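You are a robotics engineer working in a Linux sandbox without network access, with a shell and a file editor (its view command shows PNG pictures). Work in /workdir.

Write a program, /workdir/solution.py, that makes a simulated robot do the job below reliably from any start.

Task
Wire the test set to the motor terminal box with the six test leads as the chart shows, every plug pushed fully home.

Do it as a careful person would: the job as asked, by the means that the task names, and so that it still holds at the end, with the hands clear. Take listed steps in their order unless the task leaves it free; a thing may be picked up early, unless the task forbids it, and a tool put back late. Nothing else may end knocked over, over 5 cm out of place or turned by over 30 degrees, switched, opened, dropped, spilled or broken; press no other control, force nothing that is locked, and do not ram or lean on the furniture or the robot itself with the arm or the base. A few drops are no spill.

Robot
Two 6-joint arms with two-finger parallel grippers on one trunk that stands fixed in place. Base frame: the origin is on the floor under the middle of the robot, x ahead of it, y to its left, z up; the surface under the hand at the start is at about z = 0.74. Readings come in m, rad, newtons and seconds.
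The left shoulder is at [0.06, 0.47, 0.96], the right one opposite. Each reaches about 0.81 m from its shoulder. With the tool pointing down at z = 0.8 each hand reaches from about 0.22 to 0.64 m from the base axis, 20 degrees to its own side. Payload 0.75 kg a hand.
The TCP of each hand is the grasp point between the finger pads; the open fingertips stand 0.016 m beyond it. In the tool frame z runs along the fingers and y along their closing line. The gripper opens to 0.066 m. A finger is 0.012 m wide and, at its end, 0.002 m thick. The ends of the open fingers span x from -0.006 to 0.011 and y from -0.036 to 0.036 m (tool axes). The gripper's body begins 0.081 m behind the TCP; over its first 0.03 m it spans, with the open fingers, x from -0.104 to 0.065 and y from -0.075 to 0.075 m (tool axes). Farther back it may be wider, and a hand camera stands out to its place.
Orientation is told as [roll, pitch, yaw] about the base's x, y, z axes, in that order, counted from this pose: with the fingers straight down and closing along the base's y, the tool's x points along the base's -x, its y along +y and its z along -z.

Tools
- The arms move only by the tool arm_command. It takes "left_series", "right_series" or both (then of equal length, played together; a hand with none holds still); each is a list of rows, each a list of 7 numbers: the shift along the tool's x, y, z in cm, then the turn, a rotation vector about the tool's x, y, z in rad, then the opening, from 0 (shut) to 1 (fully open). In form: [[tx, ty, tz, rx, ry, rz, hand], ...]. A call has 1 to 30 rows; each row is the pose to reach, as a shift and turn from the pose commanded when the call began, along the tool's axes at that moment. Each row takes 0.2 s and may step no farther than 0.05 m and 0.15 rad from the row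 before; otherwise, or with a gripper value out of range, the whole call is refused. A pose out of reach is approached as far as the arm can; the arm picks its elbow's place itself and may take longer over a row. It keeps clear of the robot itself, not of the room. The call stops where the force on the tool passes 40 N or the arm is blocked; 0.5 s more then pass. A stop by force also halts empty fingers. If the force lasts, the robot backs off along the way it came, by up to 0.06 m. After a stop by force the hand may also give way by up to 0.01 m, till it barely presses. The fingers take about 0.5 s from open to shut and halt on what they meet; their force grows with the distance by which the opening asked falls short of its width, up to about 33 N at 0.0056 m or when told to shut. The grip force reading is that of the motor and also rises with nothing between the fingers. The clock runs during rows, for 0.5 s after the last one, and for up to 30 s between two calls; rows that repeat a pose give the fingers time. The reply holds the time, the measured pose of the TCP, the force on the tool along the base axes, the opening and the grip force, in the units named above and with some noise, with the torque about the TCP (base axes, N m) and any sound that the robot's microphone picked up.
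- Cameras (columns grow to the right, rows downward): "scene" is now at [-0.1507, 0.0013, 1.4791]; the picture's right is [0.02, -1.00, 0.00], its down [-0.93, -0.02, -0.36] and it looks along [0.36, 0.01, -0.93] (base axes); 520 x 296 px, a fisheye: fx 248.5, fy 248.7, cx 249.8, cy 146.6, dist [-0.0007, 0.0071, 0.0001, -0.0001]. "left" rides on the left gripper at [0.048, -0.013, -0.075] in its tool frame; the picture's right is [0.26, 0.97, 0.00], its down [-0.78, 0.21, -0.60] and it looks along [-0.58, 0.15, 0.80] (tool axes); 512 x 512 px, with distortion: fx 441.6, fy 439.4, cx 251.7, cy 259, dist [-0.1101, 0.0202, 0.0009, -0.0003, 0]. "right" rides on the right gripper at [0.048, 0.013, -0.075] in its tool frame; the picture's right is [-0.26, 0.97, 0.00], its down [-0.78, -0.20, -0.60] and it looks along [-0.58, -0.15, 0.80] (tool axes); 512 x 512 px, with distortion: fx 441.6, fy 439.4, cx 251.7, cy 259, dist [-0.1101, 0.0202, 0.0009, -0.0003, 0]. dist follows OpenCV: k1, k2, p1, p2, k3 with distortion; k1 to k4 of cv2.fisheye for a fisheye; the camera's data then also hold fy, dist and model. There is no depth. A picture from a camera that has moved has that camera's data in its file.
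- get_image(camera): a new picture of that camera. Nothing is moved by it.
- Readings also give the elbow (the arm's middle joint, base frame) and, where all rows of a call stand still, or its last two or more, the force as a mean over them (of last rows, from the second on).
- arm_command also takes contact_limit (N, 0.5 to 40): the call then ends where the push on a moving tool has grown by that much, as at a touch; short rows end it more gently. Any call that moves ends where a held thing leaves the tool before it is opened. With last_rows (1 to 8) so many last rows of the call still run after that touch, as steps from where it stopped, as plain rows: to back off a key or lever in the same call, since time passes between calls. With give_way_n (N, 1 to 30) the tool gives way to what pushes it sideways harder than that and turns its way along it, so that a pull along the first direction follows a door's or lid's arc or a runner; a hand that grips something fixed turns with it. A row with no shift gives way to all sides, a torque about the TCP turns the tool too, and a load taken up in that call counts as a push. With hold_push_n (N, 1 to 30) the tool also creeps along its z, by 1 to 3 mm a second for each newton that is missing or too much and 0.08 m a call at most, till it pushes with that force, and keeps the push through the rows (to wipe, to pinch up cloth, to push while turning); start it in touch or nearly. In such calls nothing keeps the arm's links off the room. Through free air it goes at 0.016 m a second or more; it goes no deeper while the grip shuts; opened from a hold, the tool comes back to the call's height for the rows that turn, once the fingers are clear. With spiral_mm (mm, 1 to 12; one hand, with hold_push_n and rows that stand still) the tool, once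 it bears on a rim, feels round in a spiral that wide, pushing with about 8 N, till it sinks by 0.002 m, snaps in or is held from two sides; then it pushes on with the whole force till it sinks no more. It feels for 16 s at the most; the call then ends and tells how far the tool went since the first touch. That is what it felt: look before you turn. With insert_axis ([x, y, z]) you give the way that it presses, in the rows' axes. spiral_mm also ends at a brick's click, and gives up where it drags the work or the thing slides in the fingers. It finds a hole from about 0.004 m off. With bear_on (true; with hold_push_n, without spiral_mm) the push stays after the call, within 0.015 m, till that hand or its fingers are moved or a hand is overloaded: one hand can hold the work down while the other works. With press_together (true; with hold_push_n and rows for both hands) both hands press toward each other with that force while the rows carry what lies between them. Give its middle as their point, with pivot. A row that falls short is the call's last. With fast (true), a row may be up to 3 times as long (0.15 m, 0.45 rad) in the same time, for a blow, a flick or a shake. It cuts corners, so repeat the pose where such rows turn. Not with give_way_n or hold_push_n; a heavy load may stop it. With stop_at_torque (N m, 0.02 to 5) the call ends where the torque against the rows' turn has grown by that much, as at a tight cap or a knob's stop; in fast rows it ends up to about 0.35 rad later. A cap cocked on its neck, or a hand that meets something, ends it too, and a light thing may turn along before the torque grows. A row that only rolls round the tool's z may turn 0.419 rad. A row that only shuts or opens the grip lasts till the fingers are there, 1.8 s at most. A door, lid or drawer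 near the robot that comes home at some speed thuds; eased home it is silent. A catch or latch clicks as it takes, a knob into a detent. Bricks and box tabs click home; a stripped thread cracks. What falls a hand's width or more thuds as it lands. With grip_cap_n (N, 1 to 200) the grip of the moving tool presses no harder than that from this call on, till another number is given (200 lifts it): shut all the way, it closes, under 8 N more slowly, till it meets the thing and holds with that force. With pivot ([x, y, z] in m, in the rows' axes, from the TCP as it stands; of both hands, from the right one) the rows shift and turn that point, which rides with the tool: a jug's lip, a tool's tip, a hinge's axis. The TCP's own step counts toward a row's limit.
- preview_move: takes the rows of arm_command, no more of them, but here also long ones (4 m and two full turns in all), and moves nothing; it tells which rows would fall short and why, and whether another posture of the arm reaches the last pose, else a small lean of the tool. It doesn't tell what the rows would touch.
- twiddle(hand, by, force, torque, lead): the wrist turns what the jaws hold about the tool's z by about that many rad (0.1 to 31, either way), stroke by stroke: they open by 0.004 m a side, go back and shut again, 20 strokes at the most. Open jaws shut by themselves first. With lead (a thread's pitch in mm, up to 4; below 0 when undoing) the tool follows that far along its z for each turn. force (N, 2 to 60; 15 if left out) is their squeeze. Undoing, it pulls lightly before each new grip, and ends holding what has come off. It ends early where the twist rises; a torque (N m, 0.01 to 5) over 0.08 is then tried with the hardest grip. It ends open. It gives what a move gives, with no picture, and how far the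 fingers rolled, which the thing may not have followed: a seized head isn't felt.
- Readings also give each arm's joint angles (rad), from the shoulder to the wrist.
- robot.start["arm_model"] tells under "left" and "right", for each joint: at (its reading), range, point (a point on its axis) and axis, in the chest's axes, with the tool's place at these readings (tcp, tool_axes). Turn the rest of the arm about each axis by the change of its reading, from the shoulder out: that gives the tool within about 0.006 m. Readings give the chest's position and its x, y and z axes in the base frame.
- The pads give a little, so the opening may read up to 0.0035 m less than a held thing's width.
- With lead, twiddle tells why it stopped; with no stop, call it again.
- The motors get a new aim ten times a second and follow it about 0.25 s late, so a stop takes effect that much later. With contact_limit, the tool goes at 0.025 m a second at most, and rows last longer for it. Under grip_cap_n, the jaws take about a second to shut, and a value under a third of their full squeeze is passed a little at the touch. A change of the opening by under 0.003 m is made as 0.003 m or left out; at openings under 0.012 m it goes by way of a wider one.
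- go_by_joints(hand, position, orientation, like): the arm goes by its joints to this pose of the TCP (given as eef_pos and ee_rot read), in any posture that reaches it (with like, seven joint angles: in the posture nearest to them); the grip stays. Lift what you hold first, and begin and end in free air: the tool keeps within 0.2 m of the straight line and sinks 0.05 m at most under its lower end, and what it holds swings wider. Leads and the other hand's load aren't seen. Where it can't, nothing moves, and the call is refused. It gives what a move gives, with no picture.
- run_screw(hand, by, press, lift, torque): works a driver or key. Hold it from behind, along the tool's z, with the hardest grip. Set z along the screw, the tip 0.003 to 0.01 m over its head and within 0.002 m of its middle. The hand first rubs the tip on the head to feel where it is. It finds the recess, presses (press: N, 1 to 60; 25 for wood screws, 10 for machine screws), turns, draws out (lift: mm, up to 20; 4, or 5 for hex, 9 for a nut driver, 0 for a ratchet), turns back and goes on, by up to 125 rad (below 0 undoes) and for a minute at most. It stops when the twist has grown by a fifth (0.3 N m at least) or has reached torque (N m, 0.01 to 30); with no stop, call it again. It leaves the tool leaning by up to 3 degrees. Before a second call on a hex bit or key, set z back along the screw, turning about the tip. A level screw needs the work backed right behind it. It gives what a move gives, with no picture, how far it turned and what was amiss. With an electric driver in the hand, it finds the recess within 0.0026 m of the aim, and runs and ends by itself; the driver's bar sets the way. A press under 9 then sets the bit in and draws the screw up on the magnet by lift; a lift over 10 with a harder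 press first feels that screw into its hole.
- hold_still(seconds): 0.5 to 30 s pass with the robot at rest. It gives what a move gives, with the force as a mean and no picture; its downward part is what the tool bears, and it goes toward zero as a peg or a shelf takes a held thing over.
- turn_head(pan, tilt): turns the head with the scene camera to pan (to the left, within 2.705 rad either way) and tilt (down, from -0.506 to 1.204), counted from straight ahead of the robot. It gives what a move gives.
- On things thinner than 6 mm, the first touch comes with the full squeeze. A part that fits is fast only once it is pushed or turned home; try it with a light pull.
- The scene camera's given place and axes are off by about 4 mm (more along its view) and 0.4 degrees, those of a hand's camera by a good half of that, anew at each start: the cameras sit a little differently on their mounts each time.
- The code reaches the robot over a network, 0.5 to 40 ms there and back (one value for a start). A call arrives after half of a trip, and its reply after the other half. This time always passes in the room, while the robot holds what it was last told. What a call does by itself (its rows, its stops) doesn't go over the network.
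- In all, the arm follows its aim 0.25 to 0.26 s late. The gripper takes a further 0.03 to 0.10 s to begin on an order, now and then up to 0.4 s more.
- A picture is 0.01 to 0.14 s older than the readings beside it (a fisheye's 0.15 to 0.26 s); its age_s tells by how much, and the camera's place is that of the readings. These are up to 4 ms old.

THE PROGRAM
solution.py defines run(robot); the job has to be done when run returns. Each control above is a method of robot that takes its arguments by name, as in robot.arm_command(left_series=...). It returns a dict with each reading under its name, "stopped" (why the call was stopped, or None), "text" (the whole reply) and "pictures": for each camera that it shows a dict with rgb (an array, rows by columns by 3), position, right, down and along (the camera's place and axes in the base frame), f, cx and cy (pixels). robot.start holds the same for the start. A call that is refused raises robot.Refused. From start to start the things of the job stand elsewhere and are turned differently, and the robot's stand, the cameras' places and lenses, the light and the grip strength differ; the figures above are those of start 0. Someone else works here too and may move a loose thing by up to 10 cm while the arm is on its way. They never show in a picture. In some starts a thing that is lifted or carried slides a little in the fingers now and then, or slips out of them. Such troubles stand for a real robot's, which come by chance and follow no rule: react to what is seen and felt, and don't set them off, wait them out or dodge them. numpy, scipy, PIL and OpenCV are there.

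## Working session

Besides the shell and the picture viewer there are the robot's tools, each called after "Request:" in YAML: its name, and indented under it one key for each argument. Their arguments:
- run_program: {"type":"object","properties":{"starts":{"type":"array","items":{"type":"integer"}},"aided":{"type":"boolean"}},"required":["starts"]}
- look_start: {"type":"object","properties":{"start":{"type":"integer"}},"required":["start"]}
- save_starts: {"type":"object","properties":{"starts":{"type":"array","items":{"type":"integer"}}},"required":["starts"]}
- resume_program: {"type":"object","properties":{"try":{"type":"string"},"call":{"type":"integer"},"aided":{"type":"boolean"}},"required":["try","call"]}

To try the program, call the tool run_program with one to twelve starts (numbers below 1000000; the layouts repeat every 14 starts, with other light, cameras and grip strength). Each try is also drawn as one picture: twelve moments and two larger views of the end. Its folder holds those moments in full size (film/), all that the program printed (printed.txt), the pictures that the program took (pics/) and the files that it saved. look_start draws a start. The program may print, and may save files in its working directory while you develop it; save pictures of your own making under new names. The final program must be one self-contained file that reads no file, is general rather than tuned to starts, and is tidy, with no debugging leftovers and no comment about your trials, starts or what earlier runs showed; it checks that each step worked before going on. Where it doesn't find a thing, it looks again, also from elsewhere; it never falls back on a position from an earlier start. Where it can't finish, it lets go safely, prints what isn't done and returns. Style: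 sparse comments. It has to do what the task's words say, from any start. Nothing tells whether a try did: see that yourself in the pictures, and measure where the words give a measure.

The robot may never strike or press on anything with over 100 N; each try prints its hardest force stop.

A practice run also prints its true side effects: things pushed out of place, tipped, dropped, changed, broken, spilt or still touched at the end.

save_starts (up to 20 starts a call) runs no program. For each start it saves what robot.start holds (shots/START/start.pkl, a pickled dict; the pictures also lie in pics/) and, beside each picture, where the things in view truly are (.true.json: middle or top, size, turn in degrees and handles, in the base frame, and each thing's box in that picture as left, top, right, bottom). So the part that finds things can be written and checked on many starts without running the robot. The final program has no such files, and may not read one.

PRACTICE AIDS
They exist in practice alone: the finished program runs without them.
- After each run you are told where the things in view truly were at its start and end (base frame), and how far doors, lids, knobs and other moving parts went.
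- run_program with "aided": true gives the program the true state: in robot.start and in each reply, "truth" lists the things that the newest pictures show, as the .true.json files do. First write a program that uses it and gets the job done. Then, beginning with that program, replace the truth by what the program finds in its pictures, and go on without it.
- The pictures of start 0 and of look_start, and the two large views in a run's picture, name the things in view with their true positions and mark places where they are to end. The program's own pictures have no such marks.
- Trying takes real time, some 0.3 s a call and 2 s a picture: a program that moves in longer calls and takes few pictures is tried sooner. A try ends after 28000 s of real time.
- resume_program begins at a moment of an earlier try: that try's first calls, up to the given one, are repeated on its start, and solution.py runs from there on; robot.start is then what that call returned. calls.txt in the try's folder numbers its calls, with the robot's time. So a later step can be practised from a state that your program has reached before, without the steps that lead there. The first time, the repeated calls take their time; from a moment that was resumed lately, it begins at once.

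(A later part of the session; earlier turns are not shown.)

```bash
cd /workdir && cat src/d_arm* src/e_plug*
```

```text
# ---------------------------------------------------------------- arms

class Arm:
    """One arm. Poses given to it are true ones: it allows for its joints' offsets, droop and friction."""

    JOINTS = [0, 1, 3, 4, 5, 6]
    FRICTION = np.array([0.0065, 0.013, 0.008, 0.002, 0.002, 0.003])
    STIFFNESS = np.array([90.0, 200.0, 240.0, 70.0, 110.0, 50.0])

    def __init__(self, robot, name):
        self.robot, self.name, self.side = robot, name, SIDE[name]
        start = robot.start
        model, chest = start["arm_model"][name], pose(start["chest position"], np.array(start["chest axes"]).T)
        self.zero = np.array(model["at"])[self.JOINTS]
        self.limits = np.array(model["range"])[self.JOINTS]
        self.points = apply(chest, model["point"])[self.JOINTS]
        self.axes = np.array(model["axis"])[self.JOINTS] @ chest[:3, :3].T
        self.axes /= np.linalg.norm(self.axes, axis=1, keepdims=True)
        self.home = chest @ pose(model["tcp"], Rotation.from_matrix(np.array(model["tool_axes"]).T).as_matrix())
        self.offset = np.zeros(6)
        self.offsets = []
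        self.trim = np.zeros((2, 6))
        self.read(start)
        self.told_mount = self.mount = inv(self.reading) @ View(start["pictures"][name]).told
        self.grip = min(1.0, self.opening / JAW)
        self.resync()

    def forward(self, q):
        """Tool pose, Jacobian and joint positions."""
        T, axes, points = np.eye(4), [], []
        for axis, point, angle in zip(self.axes, self.points, q - self.zero):
            axes.append(T[:3, :3] @ axis)
            points.append(T[:3, :3] @ point + T[:3, 3])
            R = turn(axis * angle)
            T = T @ pose(point - R @ point, R)
        T, axes, points = T @ self.home, np.array(axes), np.array(points)
        return T, np.vstack([np.cross(axes, T[:3, 3] - points).T, axes.T]), points

    def inverse(self, T, q):
        q = np.array(q, float)
        for _ in range(40):
            now, J, _ = self.forward(q)
            miss = gap(now, T)
            if np.abs(miss).max() < 2e-6:
                break
            step = np.linalg.solve(J.T @ J + 1e-6 * np.eye(6), J.T @ miss)
            q += step / max(1, np.abs(step).max() / 0.3)
        return q, np.abs(miss).max() < 1e-3

    def posture(self, T, elbow=0.6):
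        """Joint angles for a tool pose, if it is within easy reach and clear of the wrist's dead point."""
        wrist = apply(T @ inv(self.home), self.points[4]) - self.points[1]
        longest = np.linalg.norm(np.diff(self.points[[1, 2, 4]], axis=0), axis=1).sum()
        if np.linalg.norm(wrist) > longest:
            return None
        swing = -self.side * np.arctan2(wrist[1], wrist[0])
        heading = self.side * np.arctan2(-T[0, 1], T[1, 1])
        for roll in (0, 2 * np.pi):
            twist = wrap(swing + heading)
            q, solved = self.inverse(T, (swing, 0.3, 1.6, 0, 1.0, twist - roll * np.sign(twist)))
            inside = (q > self.limits[:, 0] + 0.08).all() and (q < self.limits[:, 1] - 0.08).all()
            if solved and inside and q[2] > elbow and abs(q[3]) < 1.6 and q[4] > 0.22:
                return q
        return None

    def droop(self, q):
        """How far the aim must lead each joint to bear the arm's weight."""
        T, _, points = self.forward(q)
        out = np.cross(self.axes[0] * np.sign(self.axes[0, 2]), turn(self.axes[0] * (q[0] - self.zero[0])) @ self.axes[1]) * -1
        elbow, wrist, tool = ((p - points[1]) @ out for p in (points[2], points[4], T[:3, 3]))
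        return np.array([0, -0.012 * elbow - 0.028 * wrist - 0.008 * tool, -0.022 * (wrist - elbow) - 0.006 * (tool - elbow), 0, 0, 0])

    def read(self, reply):
        name = self.name
        self.reading = pose(reply[name + "_eef_pos"], Rotation.from_euler("xyz", reply[name + "_ee_rot"]).as_matrix() @ DOWN)
        joints = np.array(reply[name + "_joint angles"])[self.JOINTS]
        self.q, solved = self.inverse(self.reading, joints)
        if not solved or np.abs(self.q - joints).max() > 0.05:
            self.q = joints
        self.opening = reply[name + "_opening"]
        self.force = np.array(reply.get(name + "_mean force", reply[name + "_ft_force"]))

    def resync(self):
        self.aim = self.forward(self.q + self.droop(self.q))[0]

    @property
    def tool(self):
        return self.forward(self.q + self.offset)[0]

    def look(self):
        view = View(self.robot.get_image(camera=self.name)["pictures"][self.name])
        self.reading = view.told @ inv(self.told_mount)
        q, solved = self.inverse(self.reading, self.q)
        if solved and np.abs(q - self.q).max() < 0.05:
            self.q = q
        view.pose = self.tool @ self.mount
        hide_fingers(view, self.mount, self.opening)
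        dbg_view(self, view)
        return view

    def correct(self, view, camera):
        """Take a camera pose that was measured in a picture as the true one."""
        view.pose = camera
        for _ in range(3):
            T, J, _ = self.forward(self.q + self.offset)
            J = J * np.r_[1, 1, 1, 0.1, 0.1, 0.1][:, None]
            miss = gap(T, camera @ inv(self.mount)) * np.r_[1, 1, 1, 0.1, 0.1, 0.1]
            self.offset += np.linalg.solve(J.T @ J + 1e-6 * np.eye(6), J.T @ miss - 1e-6 * self.offset)
        if not self.offsets or np.abs(self.q - self.offsets[-1][0]).max() > 0.25:
            self.offsets.append((self.q, self.offset.copy()))

    def expect(self, q):
        """Take the joint offsets that were measured in postures like this one."""
        if self.offsets:
            postures, offsets = map(np.array, zip(*self.offsets))
            weights = np.exp(-(((postures - q) * (1, 1, 1, 0.5, 0.5, 0.3)) ** 2).sum(1) / 0.18) + 0.01
            self.offset = weights @ offsets / weights.sum()

    def send(self, aims, grip=None):
        """Play commanded poses as rows; tells whether the arm was stopped or fell short."""
        self.grip = self.grip if grip is None else grip
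        for first in range(0, len(aims), 30):
            batch = [inv(self.aim) @ T for T in aims[first:first + 30]]
            rows = [[*(100 * T[:3, 3]).tolist(), *turn_of(T).tolist(), float(self.grip)] for T in batch]
            try:
                self.reply = self.robot.arm_command(**{self.name + "_series": rows})
            except self.robot.Refused as refusal:
                raise Setback(f"a move was refused: {refusal}")
            self.aim = tidy(self.aim @ batch[-1])
            self.read(self.reply)
            dbg_move(self, {})
            if self.reply["stopped"] or "out of reach" in self.reply["text"]:
                self.resync()
                return True
        return False

    def heard(self, *sounds):
        return any(sound in line for line in self.reply["text"].splitlines() if line.startswith("heard") for sound in sounds)

    def lead(self, q, way):
        """The aim's lead on each joint that just slides it the given way (-1, 0 or 1)."""
        edges = self.droop(q) + self.trim + np.outer((-1, 1), self.FRICTION)
        return edges.mean(0) + way * (edges[1] - edges[0]) / 2

    def route(self, goals, step=0.04):
        """True joint angles along straight lines through these tool poses, or None."""
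        path = [self.q + self.offset]
        for goal in goals:
            first, last = path[-1], self.posture(goal, 0.35)
            start = self.forward(first)[0]
            if last is None:
                last, solved = self.inverse(goal, first)
                if not solved or np.abs(last - first).max() > 0.8:
                    return None
            count = int(max(np.linalg.norm(goal[:3, 3] - start[:3, 3]) / step, np.abs(last - first).max() / 0.15)) + 1
            for share in np.arange(1, count + 1) / count:
                seed = first + share * (last - first)
                q, solved = self.inverse(pose(blend(start, goal, share)[:3, 3], self.forward(seed)[0][:3, :3]), seed)
                path.append(q if solved and np.abs(q - seed).max() < 0.8 else seed)
        return path

    def move(self, *goals, grip=None, step=0.04, rest=2, learn=True):
        path = self.route(goals, step)
        if path is None:
            raise Setback(f"the {self.name} hand cannot reach {goals[-1][:3, 3].round(2)}")
        joints = np.array(path) - self.offset
        aims = [self.forward(q + self.lead(q, np.clip((q - before) / 0.002, -1, 1)))[0] for before, q in zip(joints, joints[1:])]
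        if self.send(self.spaced(aims) + aims[-1:] * rest, grip):
            raise Setback(f"the {self.name} hand met something")
        if learn:
            self.learn_friction(joints[-2], joints[-1])

    def creep(self, goal, push=(0, 0, 0), learn=True):
        """A short, exact step that also bears on something with the given force."""
        q, solved = self.inverse(goal, self.q + self.offset)
        if not solved:
            raise Setback(f"the {self.name} hand cannot reach {goal[:3, 3].round(2)}")
        before, q = self.q, q - self.offset
        strain = self.forward(q)[1][:3].T @ push / self.STIFFNESS
        aim = self.forward(q + self.lead(q, np.clip((q - before) / 0.001, -1, 1)) + strain)[0]
        stopped = self.send(self.spaced([blend(self.aim, aim, 0.5), aim]) + [aim] * 2)
        dbg("creep", (q - before) * 1e3, (q - self.q) * 1e3)
        if learn and not stopped:
            self.learn_friction(before, q, 0.6)
        return stopped

    def spaced(self, aims):
        rows = [self.aim]
        for T in aims:
            d, first = gap(rows[-1], T), rows[-1]
            count = int(max(np.linalg.norm(d[:3]) / 0.048, np.linalg.norm(d[3:]) / 0.14)) + 1
            rows += [blend(first, T, (k + 1) / count) for k in range(count)]
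        return rows[1:]

    def learn_friction(self, before, wanted, gain=0.5):
        slid = wanted - before
        for j in np.flatnonzero((np.abs(slid) > 0.001) & (np.abs(wanted - self.q).max() < 0.05)):
            change = gain * np.clip(wanted[j] - self.q[j], -0.01, 0.01)
            self.trim[:, j] += 0.3 * change
            self.trim[int(slid[j] > 0), j] += 0.7 * change
        self.trim = self.trim.clip(-0.04, 0.04)

    def set_grip(self, width, rest=2):
        self.send([self.aim] * rest, min(1.0, width / JAW))

    def aimed_at(self, target, distance, lean, yaw, through=(0, 0, 0.016)):
        """The tool pose that shows the target at this distance, in line with a point of the tool."""
        eye = self.mount[:3, 3]
        ray = (through - eye) / np.linalg.norm(through - eye)
        R = tool_axes(lean, yaw)
        return pose(target - R @ (eye + distance * ray), R)


# ---------------------------------------------------------------- plugs

HUES = {"red": (0.82, -0.43, -0.38), "yellow": (0.46, 0.36, -0.82), "green": (-0.69, 0.72, -0.03), "blue": (-0.63, -0.13, 0.77)}
COLOURS = [*HUES, "white", "black"]
LYING = TABLE + BODY_RADIUS


def lathe(*rings, square=0.0):
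    """Corners of a solid along x; each ring is (x, radius), and `square` flattens its four sides."""
    angle = (np.arange(16) + 0.5) * np.pi / 8
    round_part = np.c_[np.cos(angle), np.sin(angle)]
    return np.vstack([np.c_[np.full(16, x), (r - square) * round_part / np.cos(np.pi / 16) + square * np.sign(round_part)] for x, r in rings])


BODY = lathe((-BODY_HALF, 0.0054), (0.001 - BODY_HALF, BODY_RADIUS), (BODY_HALF - 0.001, BODY_RADIUS), (BODY_HALF, 0.0054), square=0.00225)
PIN = lathe((BODY_HALF, PIN_RADIUS), (PIN_END - 0.0013, PIN_RADIUS), (PIN_END, 0.0009))
BOOT = lathe((-BODY_HALF, 0.00415), (BOOT_END, 0.0025))


def tones(view):
    """The picture in log colours, with the bench's colour as zero."""
    if not hasattr(view, "tones"):
        image = np.log(view.rgb + 10)
        uv = np.mgrid[8:image.shape[1]:16, 8:image.shape[0]:16].reshape(2, -1).T
        rays = view.rays(uv) @ view.pose[:3, :3].T
        hits = view.pose[:3, 3] + rays * (TABLE - view.pose[2, 3]) / np.minimum(rays[:, 2:], -1e-3)
        free = sample(view.free, uv) > 0.5
        bench = free & (hits[:, 0] > 0.25) & (hits[:, 0] < 0.52)
        view.tones = image - np.median(sample(image, uv)[bench if bench.sum() > 40 else free], 0)
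    return view.tones


def share_of(colour, image):
    """How much of this colour each of these tones has; the bench and other colours have none."""
    chroma = image - image.mean(-1, keepdims=True)
    strength = np.linalg.norm(chroma, axis=-1) + 1e-6
    if colour in HUES:
        return strength * np.exp(8 * (chroma @ np.float32(HUES[colour]) / strength - 1))
    return (image.mean(-1) * (1 if colour == "white" else -1)).clip(-0.4, 0.9) * np.exp(-(strength / 0.22) ** 2)


def likeness(view, colour):
    """A picture in which this colour is bright."""
    if colour in HUES:
        return (view.rgb - view.rgb.mean(2, keepdims=True)) @ np.float32(HUES[colour])
    return view.rgb.mean(2) * (1 if colour == "white" else -1)


def plug_outline(view, T):
    """Silhouette points of a plug, their normals, and their part: 0 body, 1 pin, 2 boot."""
    solids = (BODY, PIN, BOOT)
    hulls = [cv2.convexHull(view.lens(apply(T, solid)).astype(np.float32)) for solid in solids]
    size = 0.001 * view.K[0, 0] / T[2, 3]
    kept = []
    for k, solid in enumerate(solids):
        points, normals = outline(view, T, solid, max(1.0, 0.6 * size))
        keep = np.array([all(cv2.pointPolygonTest(hull, tuple(uv), True) < -0.6 * size for j, hull in enumerate(hulls) if j != k)
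                         for uv in view.lens(apply(T, points))])
        if solid is BOOT:
            keep &= points[:, 0] > BOOT_END + 0.001
        kept.append((points[keep], normals[keep], np.full(keep.sum(), k)))
    return [np.concatenate(column) for column in zip(*kept)]


def fit_plug(view, colour, prior, spread, reaches, start=None, pin=True, height=False):
    """Fit a plug's pose in the camera frame; also tells the share of each part's outline that was found."""
    T, image = prior if start is None else start, likeness(view, colour)
    if T[2, 3] < 0.04:
        return T, np.zeros(3), np.zeros(3)
    size, about = view.K[0, 0] / T[2, 3], prior
    if height:
        about, spread = inv(view.pose) @ flat(*(view.pose @ prior)[:3, 3], yaw_of(view.pose @ prior)), spread * (1, 1, 0.01, 1, 1, 1)
    for reach in reaches:
        points, normals, part = plug_outline(view, T)
        if not pin:
            points, normals, part = (column[(part != 1) & (points[:, 0] < BODY_HALF - 0.002)] for column in (points, normals, part))
        uv, reach = view.lens(apply(T, points)), max(1.5, reach * size)
        found, strength = find_edges(view.free, image, uv, normals, reach, 1)
        metal = part == 1
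        if metal.any():
            found[metal], strength[metal] = find_edges(view.free, tones(view) * 100, uv[metal], normals[metal], min(reach, max(1.5, 0.002 * size)))
        keep = strength > 2.5
        if keep.sum() < 12:
            return T, np.zeros(3), np.zeros(3)
        T, miss = solve_pose(view, T, points[keep], found[keep], normals[keep], prior, spread, about, max(0.6, 0.00035 * size))
    shown = np.bincount(part, sample(view.free, uv) > 0.99, 3)
    hits = np.bincount(part[keep][miss < max(0.8, 0.0005 * size)], minlength=3)
    return T, hits / np.maximum(shown, 4), shown / np.maximum(np.bincount(part, minlength=3), 1)


def merit(fit):
    _, hits, shown = fit
    weights = np.array([0.6, 0.15, 0.25]) * (shown > 0.25)
    return hits @ weights / max(weights.sum(), 0.6)


def rolled(T, angle):
    return T @ nudge([0, 0, 0, angle, 0, 0])


def best_fit(fits, enough, rate=merit):
    """The best of these fits; those after one that is good enough are never made."""
    best = None
    for fit in fits:
        if best is None or rate(fit) > rate(best) + 0.02:
            best = fit
        if rate(best) > enough:
            break
    return best


def bench_map(view, boxes, centre, size):
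    """The bench seen from above at 1 mm a cell: tones, where they are valid, and each cell's place."""
    steps = np.arange(-size / 2, size / 2, 0.001)
    grid = np.stack(np.broadcast_arrays(centre[0] + steps[:, None], centre[1] + steps[None, :], LYING), -1)
    uv, eye = view.pixels(grid), view.pose[:3, 3]
    valid = (sample(view.free, uv) > 0.99) & (np.linalg.norm(grid - eye, axis=-1) < 3.2 * (eye[2] - LYING))
    valid &= (grid[..., 0] > 0.24) & (grid[..., 0] < 0.68) & ((grid - eye) @ view.pose[:3, 2] > 0.03)
    for box in boxes:
        foot = apply(inv(box), grid)
        valid &= (foot[..., 0] < 0) | (np.abs(foot[..., 1]) > BOX_HALF)
        corners = np.array(list(itertools.product((0, BOX_DEPTH), (-BOX_HALF, BOX_HALF), (-SOCKET_HEIGHT, BOX_HEIGHT - SOCKET_HEIGHT))))
        start, end = apply(inv(box), eye), foot
        with np.errstate(divide="ignore", invalid="ignore"):
            near, far = (corners[0] - start) / (end - start), (corners[-1] - start) / (end - start)
        valid &= np.minimum(near, far).max(-1) > np.minimum(np.maximum(near, far).min(-1), 1)
    return sample(tones(view), uv), valid, grid


def plug_stamp(colour, yaw):
    """A lying plug from above at 2 mm a cell, the patch round it, and its body."""
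    x, y = np.mgrid[-47:47, -47:47] + 0.5
    ahead, aside = x * np.cos(yaw) + y * np.sin(yaw), np.abs(y * np.cos(yaw) - x * np.sin(yaw))
    body = (np.abs(ahead) < 16.5) & (aside < 6.6)
    tail = (ahead < 0) & (aside < np.interp(ahead, (-28.5, -16), (2, 4.2)))
    pin = (ahead > 16.5) & (ahead < 33) & (aside < 1.8)
    layers = np.dstack([(body | tail) + pin * {"black": -0.6, "white": 0.7}.get(colour, 0), (np.abs(ahead) < 41) & (aside < 13), body])
    return cv2.resize(layers.astype(np.float32), (47, 47), interpolation=cv2.INTER_AREA).transpose(2, 0, 1)


def is_plug(view, colour, T):
    """Tells a plug from a cable or a glint: a black one by its bright pin, the others by their outline."""
    if colour == "black":
        strips = [apply(T, np.c_[np.linspace(0.02, 0.03, 8), np.full(8, aside / 1000), np.zeros(8)]) for aside in (-7, -2, -1, 0, 1, 2, 7)]
        levels = [np.median(sample(tones(view), view.pixels(strip)).mean(1)) for strip in strips]
        return max(levels[1:-1]) > max(levels[0], levels[-1]) + 0.07
    hits = fit_plug(view, colour, inv(view.pose) @ T, np.array([0.002, 0.002, 0.002, 0.01, 0.03, 0.1]), (0.003, 0.0015, 0.001))[1]
    return hits[0] > 0.6 and hits[2] > 0.35


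def find_plugs(view, boxes, centre, size, colour):
    """Plugs of this colour that lie on the bench in this picture, as (quality, pose), the best first."""
    image, valid, grid = bench_map(view, boxes, centre, size)
    fine, least = (share_of(colour, image) * valid).astype(np.float32), {"white": 0.08, "black": 0.25}.get(colour, 0.25)
    if cv2.erode(fine, np.ones((5, 5))).max() < least:
        return []
    shown, shares = (blur(layer.astype(np.float32), 0.8)[::2, ::2] for layer in (valid, fine))
    squares, yaws, scores = shares ** 2 / (shown + 1e-3), rad(np.arange(0, 360, 7.5)), []
    for yaw in yaws:
        stamp, patch, body = plug_stamp(colour, yaw)
        n, s, ss, m, mm, sm, core = (cv2.filter2D(layer, -1, kernel, borderType=cv2.BORDER_CONSTANT) for layer, kernel in (
            (shown, patch), (shown, patch * stamp), (shown, patch * stamp ** 2), (shares, patch), (squares, patch),
            (shares, patch * stamp), (shown, body / body.sum())))
        n = n + 1e-3
        together, spread = sm - s * m / n, np.maximum(ss - s * s / n, 1)
        score = together / np.sqrt(spread * np.maximum(mm - m * m / n, 1e-3)) * (n / patch.sum()).clip(0, 1) ** 0.4
        scores.append(score * (together > least * spread) * (core > 0.9))
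    scores, plugs = np.array(scores), []
    best = scores.max(0)
    for r, c in np.argwhere((best == cv2.dilate(best, np.ones((11, 11), np.uint8))) & (best > (0.66 if colour == "white" else 0.6))):
        k = scores[:, r, c].argmax()
        T = flat(*grid[2 * r, 2 * c], yaws[k] + yaws[1] * peak_offset(*scores[np.arange(k - 1, k + 2) % len(yaws), r, c]))
        dbg("cand", colour, T[:3, 3], np.degrees(yaw_of(T)), best[r, c])
        if is_plug(view, colour, T):
            plugs.append((float(best[r, c]), T))
    return sorted(plugs, key=lambda plug: -plug[0])


def refit_lying(view, boxes, colour, guess):
    """A closer fit of a lying plug; it is sought round about if it has moved."""
    def fits(near):
        starts = [(0, 0), (0, 5), (6, 0), (-6, 0), (-12, 0), (12, 0), (-8, 10)]
        for (ahead, up), roll in itertools.product(starts, (0, np.pi / 4)):
            start = rolled(inv(view.pose) @ flat(*near[:2, 3], LYING + 0.001, yaw_of(near)) @ pose((ahead / 1000, 0, up / 1000)), roll)
            T = fit_plug(view, colour, start, np.array([0.006, 0.006, 0.006, 0.01, 0.03, 0.2]), (0.005, 0.002), height=True)[0]
            yield fit_plug(view, colour, T, np.array([0.002, 0.002, 0.002, 0.2, 0.05, 0.05]), (0.0015, 0.001, 0.0007))

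    def rate(fit):
        height = (view.pose @ fit[0])[2, 3] - LYING
        return merit(fit) - (min(height, 0) / 0.012) ** 2 - (max(height, 0) / 0.04) ** 2

    best = best_fit(fits(guess), 0.88, rate)
    if rate(best) < 0.8:
        others = [T for _, T in find_plugs(view, boxes, guess[:2, 3], 0.24, colour)]
        for T in sorted(others, key=lambda T: np.linalg.norm(T[:2, 3] - guess[:2, 3]))[:1]:
            if rate(best) < 0.55 or np.linalg.norm(T[:2, 3] - guess[:2, 3]) < 0.03:
                best = max(best, best_fit(fits(T), 0.88, rate), key=rate)
    dbg("refit", *best[1:], rate(best))
    dbg_data("fit", T=best[0], colour=colour, guess=guess, what="lying")
    return view.pose @ best[0] if rate(best) > 0.55 and best[2][0] > 0.4 else None


def fit_held(view, mount, opening, colour, held, fresh):
    """The plug's pose in the tool frame, or None. Unless freshly taken, it has to move clearly to count as moved."""
    view = copy.copy(view)
    hide_fingers(view, mount, opening, 2, [np.sign(mount[1, 3])])
    prior, spread = inv(mount) @ held, np.array([0.003, 0.001, 0.002, 0.03, 0.08, 0.03])
    corner = np.pi / 4 - np.arccos(min(1, (opening - 0.0074) / 0.0064))
    rolls = (corner, -corner, 0) if fresh and corner > 0.1 else (0,)
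    starts = [nudge([x / 1000, 0, z / 1000, 0, pitch, 0]) for pitch in (0, 0.25, -0.25) for x, z in ((0, 0), (5, 0), (-5, 0), (4, -4), (-4, 4))]
    best = max((best_fit((fit_plug(view, colour, rolled(prior, roll), spread, (0.003, 0.0015, 0.0007, 0.0005), rolled(prior @ start, roll))
                          for start in starts), 0.9 if fresh else 0.8) for roll in rolls), key=merit)
    if not fresh:
        same = fit_plug(view, colour, prior, np.r_[[0.0001] * 3, [0.002] * 3], (0.0005,))
        best = same if merit(same) > merit(best) - 0.07 else best
    dbg("held", gap(np.eye(4), inv(prior) @ best[0]) * 1e3, *best[1:])
    dbg_data("fit", T=best[0], colour=colour, prior=prior, what="held", fresh=fresh)
    return mount @ best[0] if best[1][0] > 0.4 else None


def seated_depth(view, colour, seat):
    """How deep the pin is in its socket, or None if no such plug shows there."""
    prior, spread = inv(view.pose) @ seat, np.array([0.005, 0.0003, 0.0003, 0.3, 0.02, 0.02])
    T, hits, shown = best_fit((fit_plug(view, colour, rolled(prior, roll), spread, (0.003, 0.0015, 0.001, 0.0007), rolled(prior @ pose((-out, 0, 0)), roll), False)
                               for out in (0, 0.004, 0.008) for roll in (0, np.pi / 4)), 0.8)
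    dbg("seat", gap(np.eye(4), inv(prior) @ T) * 1e3, hits, shown)
    dbg_data("fit", T=T, colour=colour, prior=prior, what="seat")
    return HOME + (inv(prior) @ T)[0, 3] if hits[0] > 0.4 and shown[0] > 0.5 else None
```

```bash
cd /workdir && cat src/f_room*
```

```text
# ---------------------------------------------------------------- clearances and grips

def block(*spans):
    return np.array(list(itertools.product(*(np.linspace(a, b, int(abs(b - a) / 0.018) + 2) for a, b in spans))))


PALM = np.array([[(-0.018, 0.018), (-0.07, 0.07), (-0.09, -0.066)],
                 [(-0.104, -0.05), (-0.025, 0.025), (-0.125, -0.083)],
                 [(0.036, 0.065), (-0.03, 0.03), (-0.095, -0.062)],
                 [(-0.03, 0.03), (-0.04, 0.04), (-0.22, -0.1)]])
HAND = np.vstack([block(*spans) for spans in PALM])
SPINE = np.c_[np.linspace(BOOT_END, BODY_HALF, 6), np.zeros((6, 2))]
CABLE = 0.39
PAD = np.array([0.0017, 0, 0.012])
NARROW = 0.024


@functools.lru_cache(64)
def finger_points(opening):
    return np.vstack([finger_corners(side, opening, -0.03) for side in (1, -1)]
                     + [block((-0.024, 0.03), (side * opening / 2, side * (opening / 2 + 0.024)), (-0.04, -0.064)) for side in (1, -1)])


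def box_distance(boxes, points):
    least = np.inf
    for box in boxes:
        inside = apply(inv(box), points) - (BOX_DEPTH / 2, 0, BOX_HEIGHT / 2 - SOCKET_HEIGHT)
        beyond = np.abs(inside) - (BOX_DEPTH / 2, BOX_HALF, BOX_HEIGHT / 2)
        distance = np.linalg.norm(beyond.clip(0), axis=1) + beyond.max(1).clip(max=0)
        least = min(least, distance.min(), BOX_DEPTH / 2 + 0.05 - inside[:, 0].max())
    return least


def hand_distance(tool, opening, points):
    local = apply(inv(tool), points)
    x, y, up = local[:, 0], np.abs(local[:, 1]), 0.0165 - local[:, 2]
    fingers = np.max([x - 0.0069 - 0.195 * up, 0.93 * (-x - 0.0036 - 0.39 * up), 0.91 * (y - opening / 2 - 0.0012 - 0.46 * up), -up, up - 0.085], 0)
    return min(fingers.min(), (np.abs(local[:, None] - PALM.mean(2)) - np.ptp(PALM, axis=2) / 2).max(2).min())


def grip_on_bench(lean, along=0.0, backwards=False, roll=0.0):
    """The tool in the frame of a lying plug, with the lower fingertip on the bench."""
    R = tool_axes(lean, np.pi * backwards, roll)
    tips = np.vstack([finger_corners(side, NARROW)[:4] for side in (1, -1)])
    height = -(tips @ R.T)[:, 2].min() - BODY_RADIUS
    pad = R @ PAD
    return pose((along - pad[0], -pad[1] + (height + pad[2]) * R[1, 2] / R[2, 2], height), R)


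def level(T):
    return flat(*T[:3, 3], yaw_of(T))


def upright(grip):
    """A tool pose in a plug's frame, rolled about the pin till the fingers close level."""
    return tidy(nudge([0, 0, 0, -np.arctan2(grip[2, 1], grip[1, 1]), 0, 0]) @ grip)


def backed(tool, distance):
    return tool @ pose((0, 0, -distance))


def raised(tool, height):
    """Drawn back along the fingers till it is this high."""
    return backed(tool, max(0, height - tool[2, 3]) / max(0.6, -tool[2, 2]))


def cable_needed(plug, other):
    ends = [apply(T, [(BOOT_END, 0, 0), (BOOT_END - 0.025, 0, 0)]) for T in (plug, other)]
    return 0.05 + np.linalg.norm(ends[0][1] - ends[1][1])


def slung(first, second):
    """Points along a lead that is plugged in at these two places."""
    ends = [apply(T, SPINE[0]) for T in (first, second)]
    half, angle = (ends[1] - ends[0]) / 2, np.linspace(0, np.pi, 40)[:, None]
    depth = np.sqrt(max(2 * (CABLE / np.pi) ** 2 - half @ half, 0))
    return np.vstack([apply(first, SPINE), apply(second, SPINE), ends[0] + half * (1 - np.cos(angle)) - first[:3, 0] * depth * np.sin(angle)])


def cover(plug, lead):
    """Above 0 where a plugged-in lead would be in the way of taking this plug."""
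    room = np.where(np.arange(len(lead)) < 2 * len(SPINE), 0.042, 0.022)
    return max(0, (1 - np.linalg.norm(lead[:, :2] - plug[:2, 3], axis=1) / room).max())


def clutter_map(view, boxes, centre, size):
    """A function that tells how much lies on the bench around given places (1 where unseen)."""
    image, valid, grid = bench_map(view, boxes, centre, size)
    levels = (image * 60 + 128).clip(0, 255).astype(np.uint8)
    odd = np.abs(levels.astype(np.float32) - cv2.medianBlur(levels, 31)).max(2) / 60
    clutter = blur(np.where(valid, ((odd - 0.1) / 0.15).clip(0, 1), 0.3).astype(np.float32), 2)
    return lambda points: sample(clutter - 0.3, (points[:, 1::-1] - grid[0, 0, 1::-1]) / 0.001) + 0.3
```

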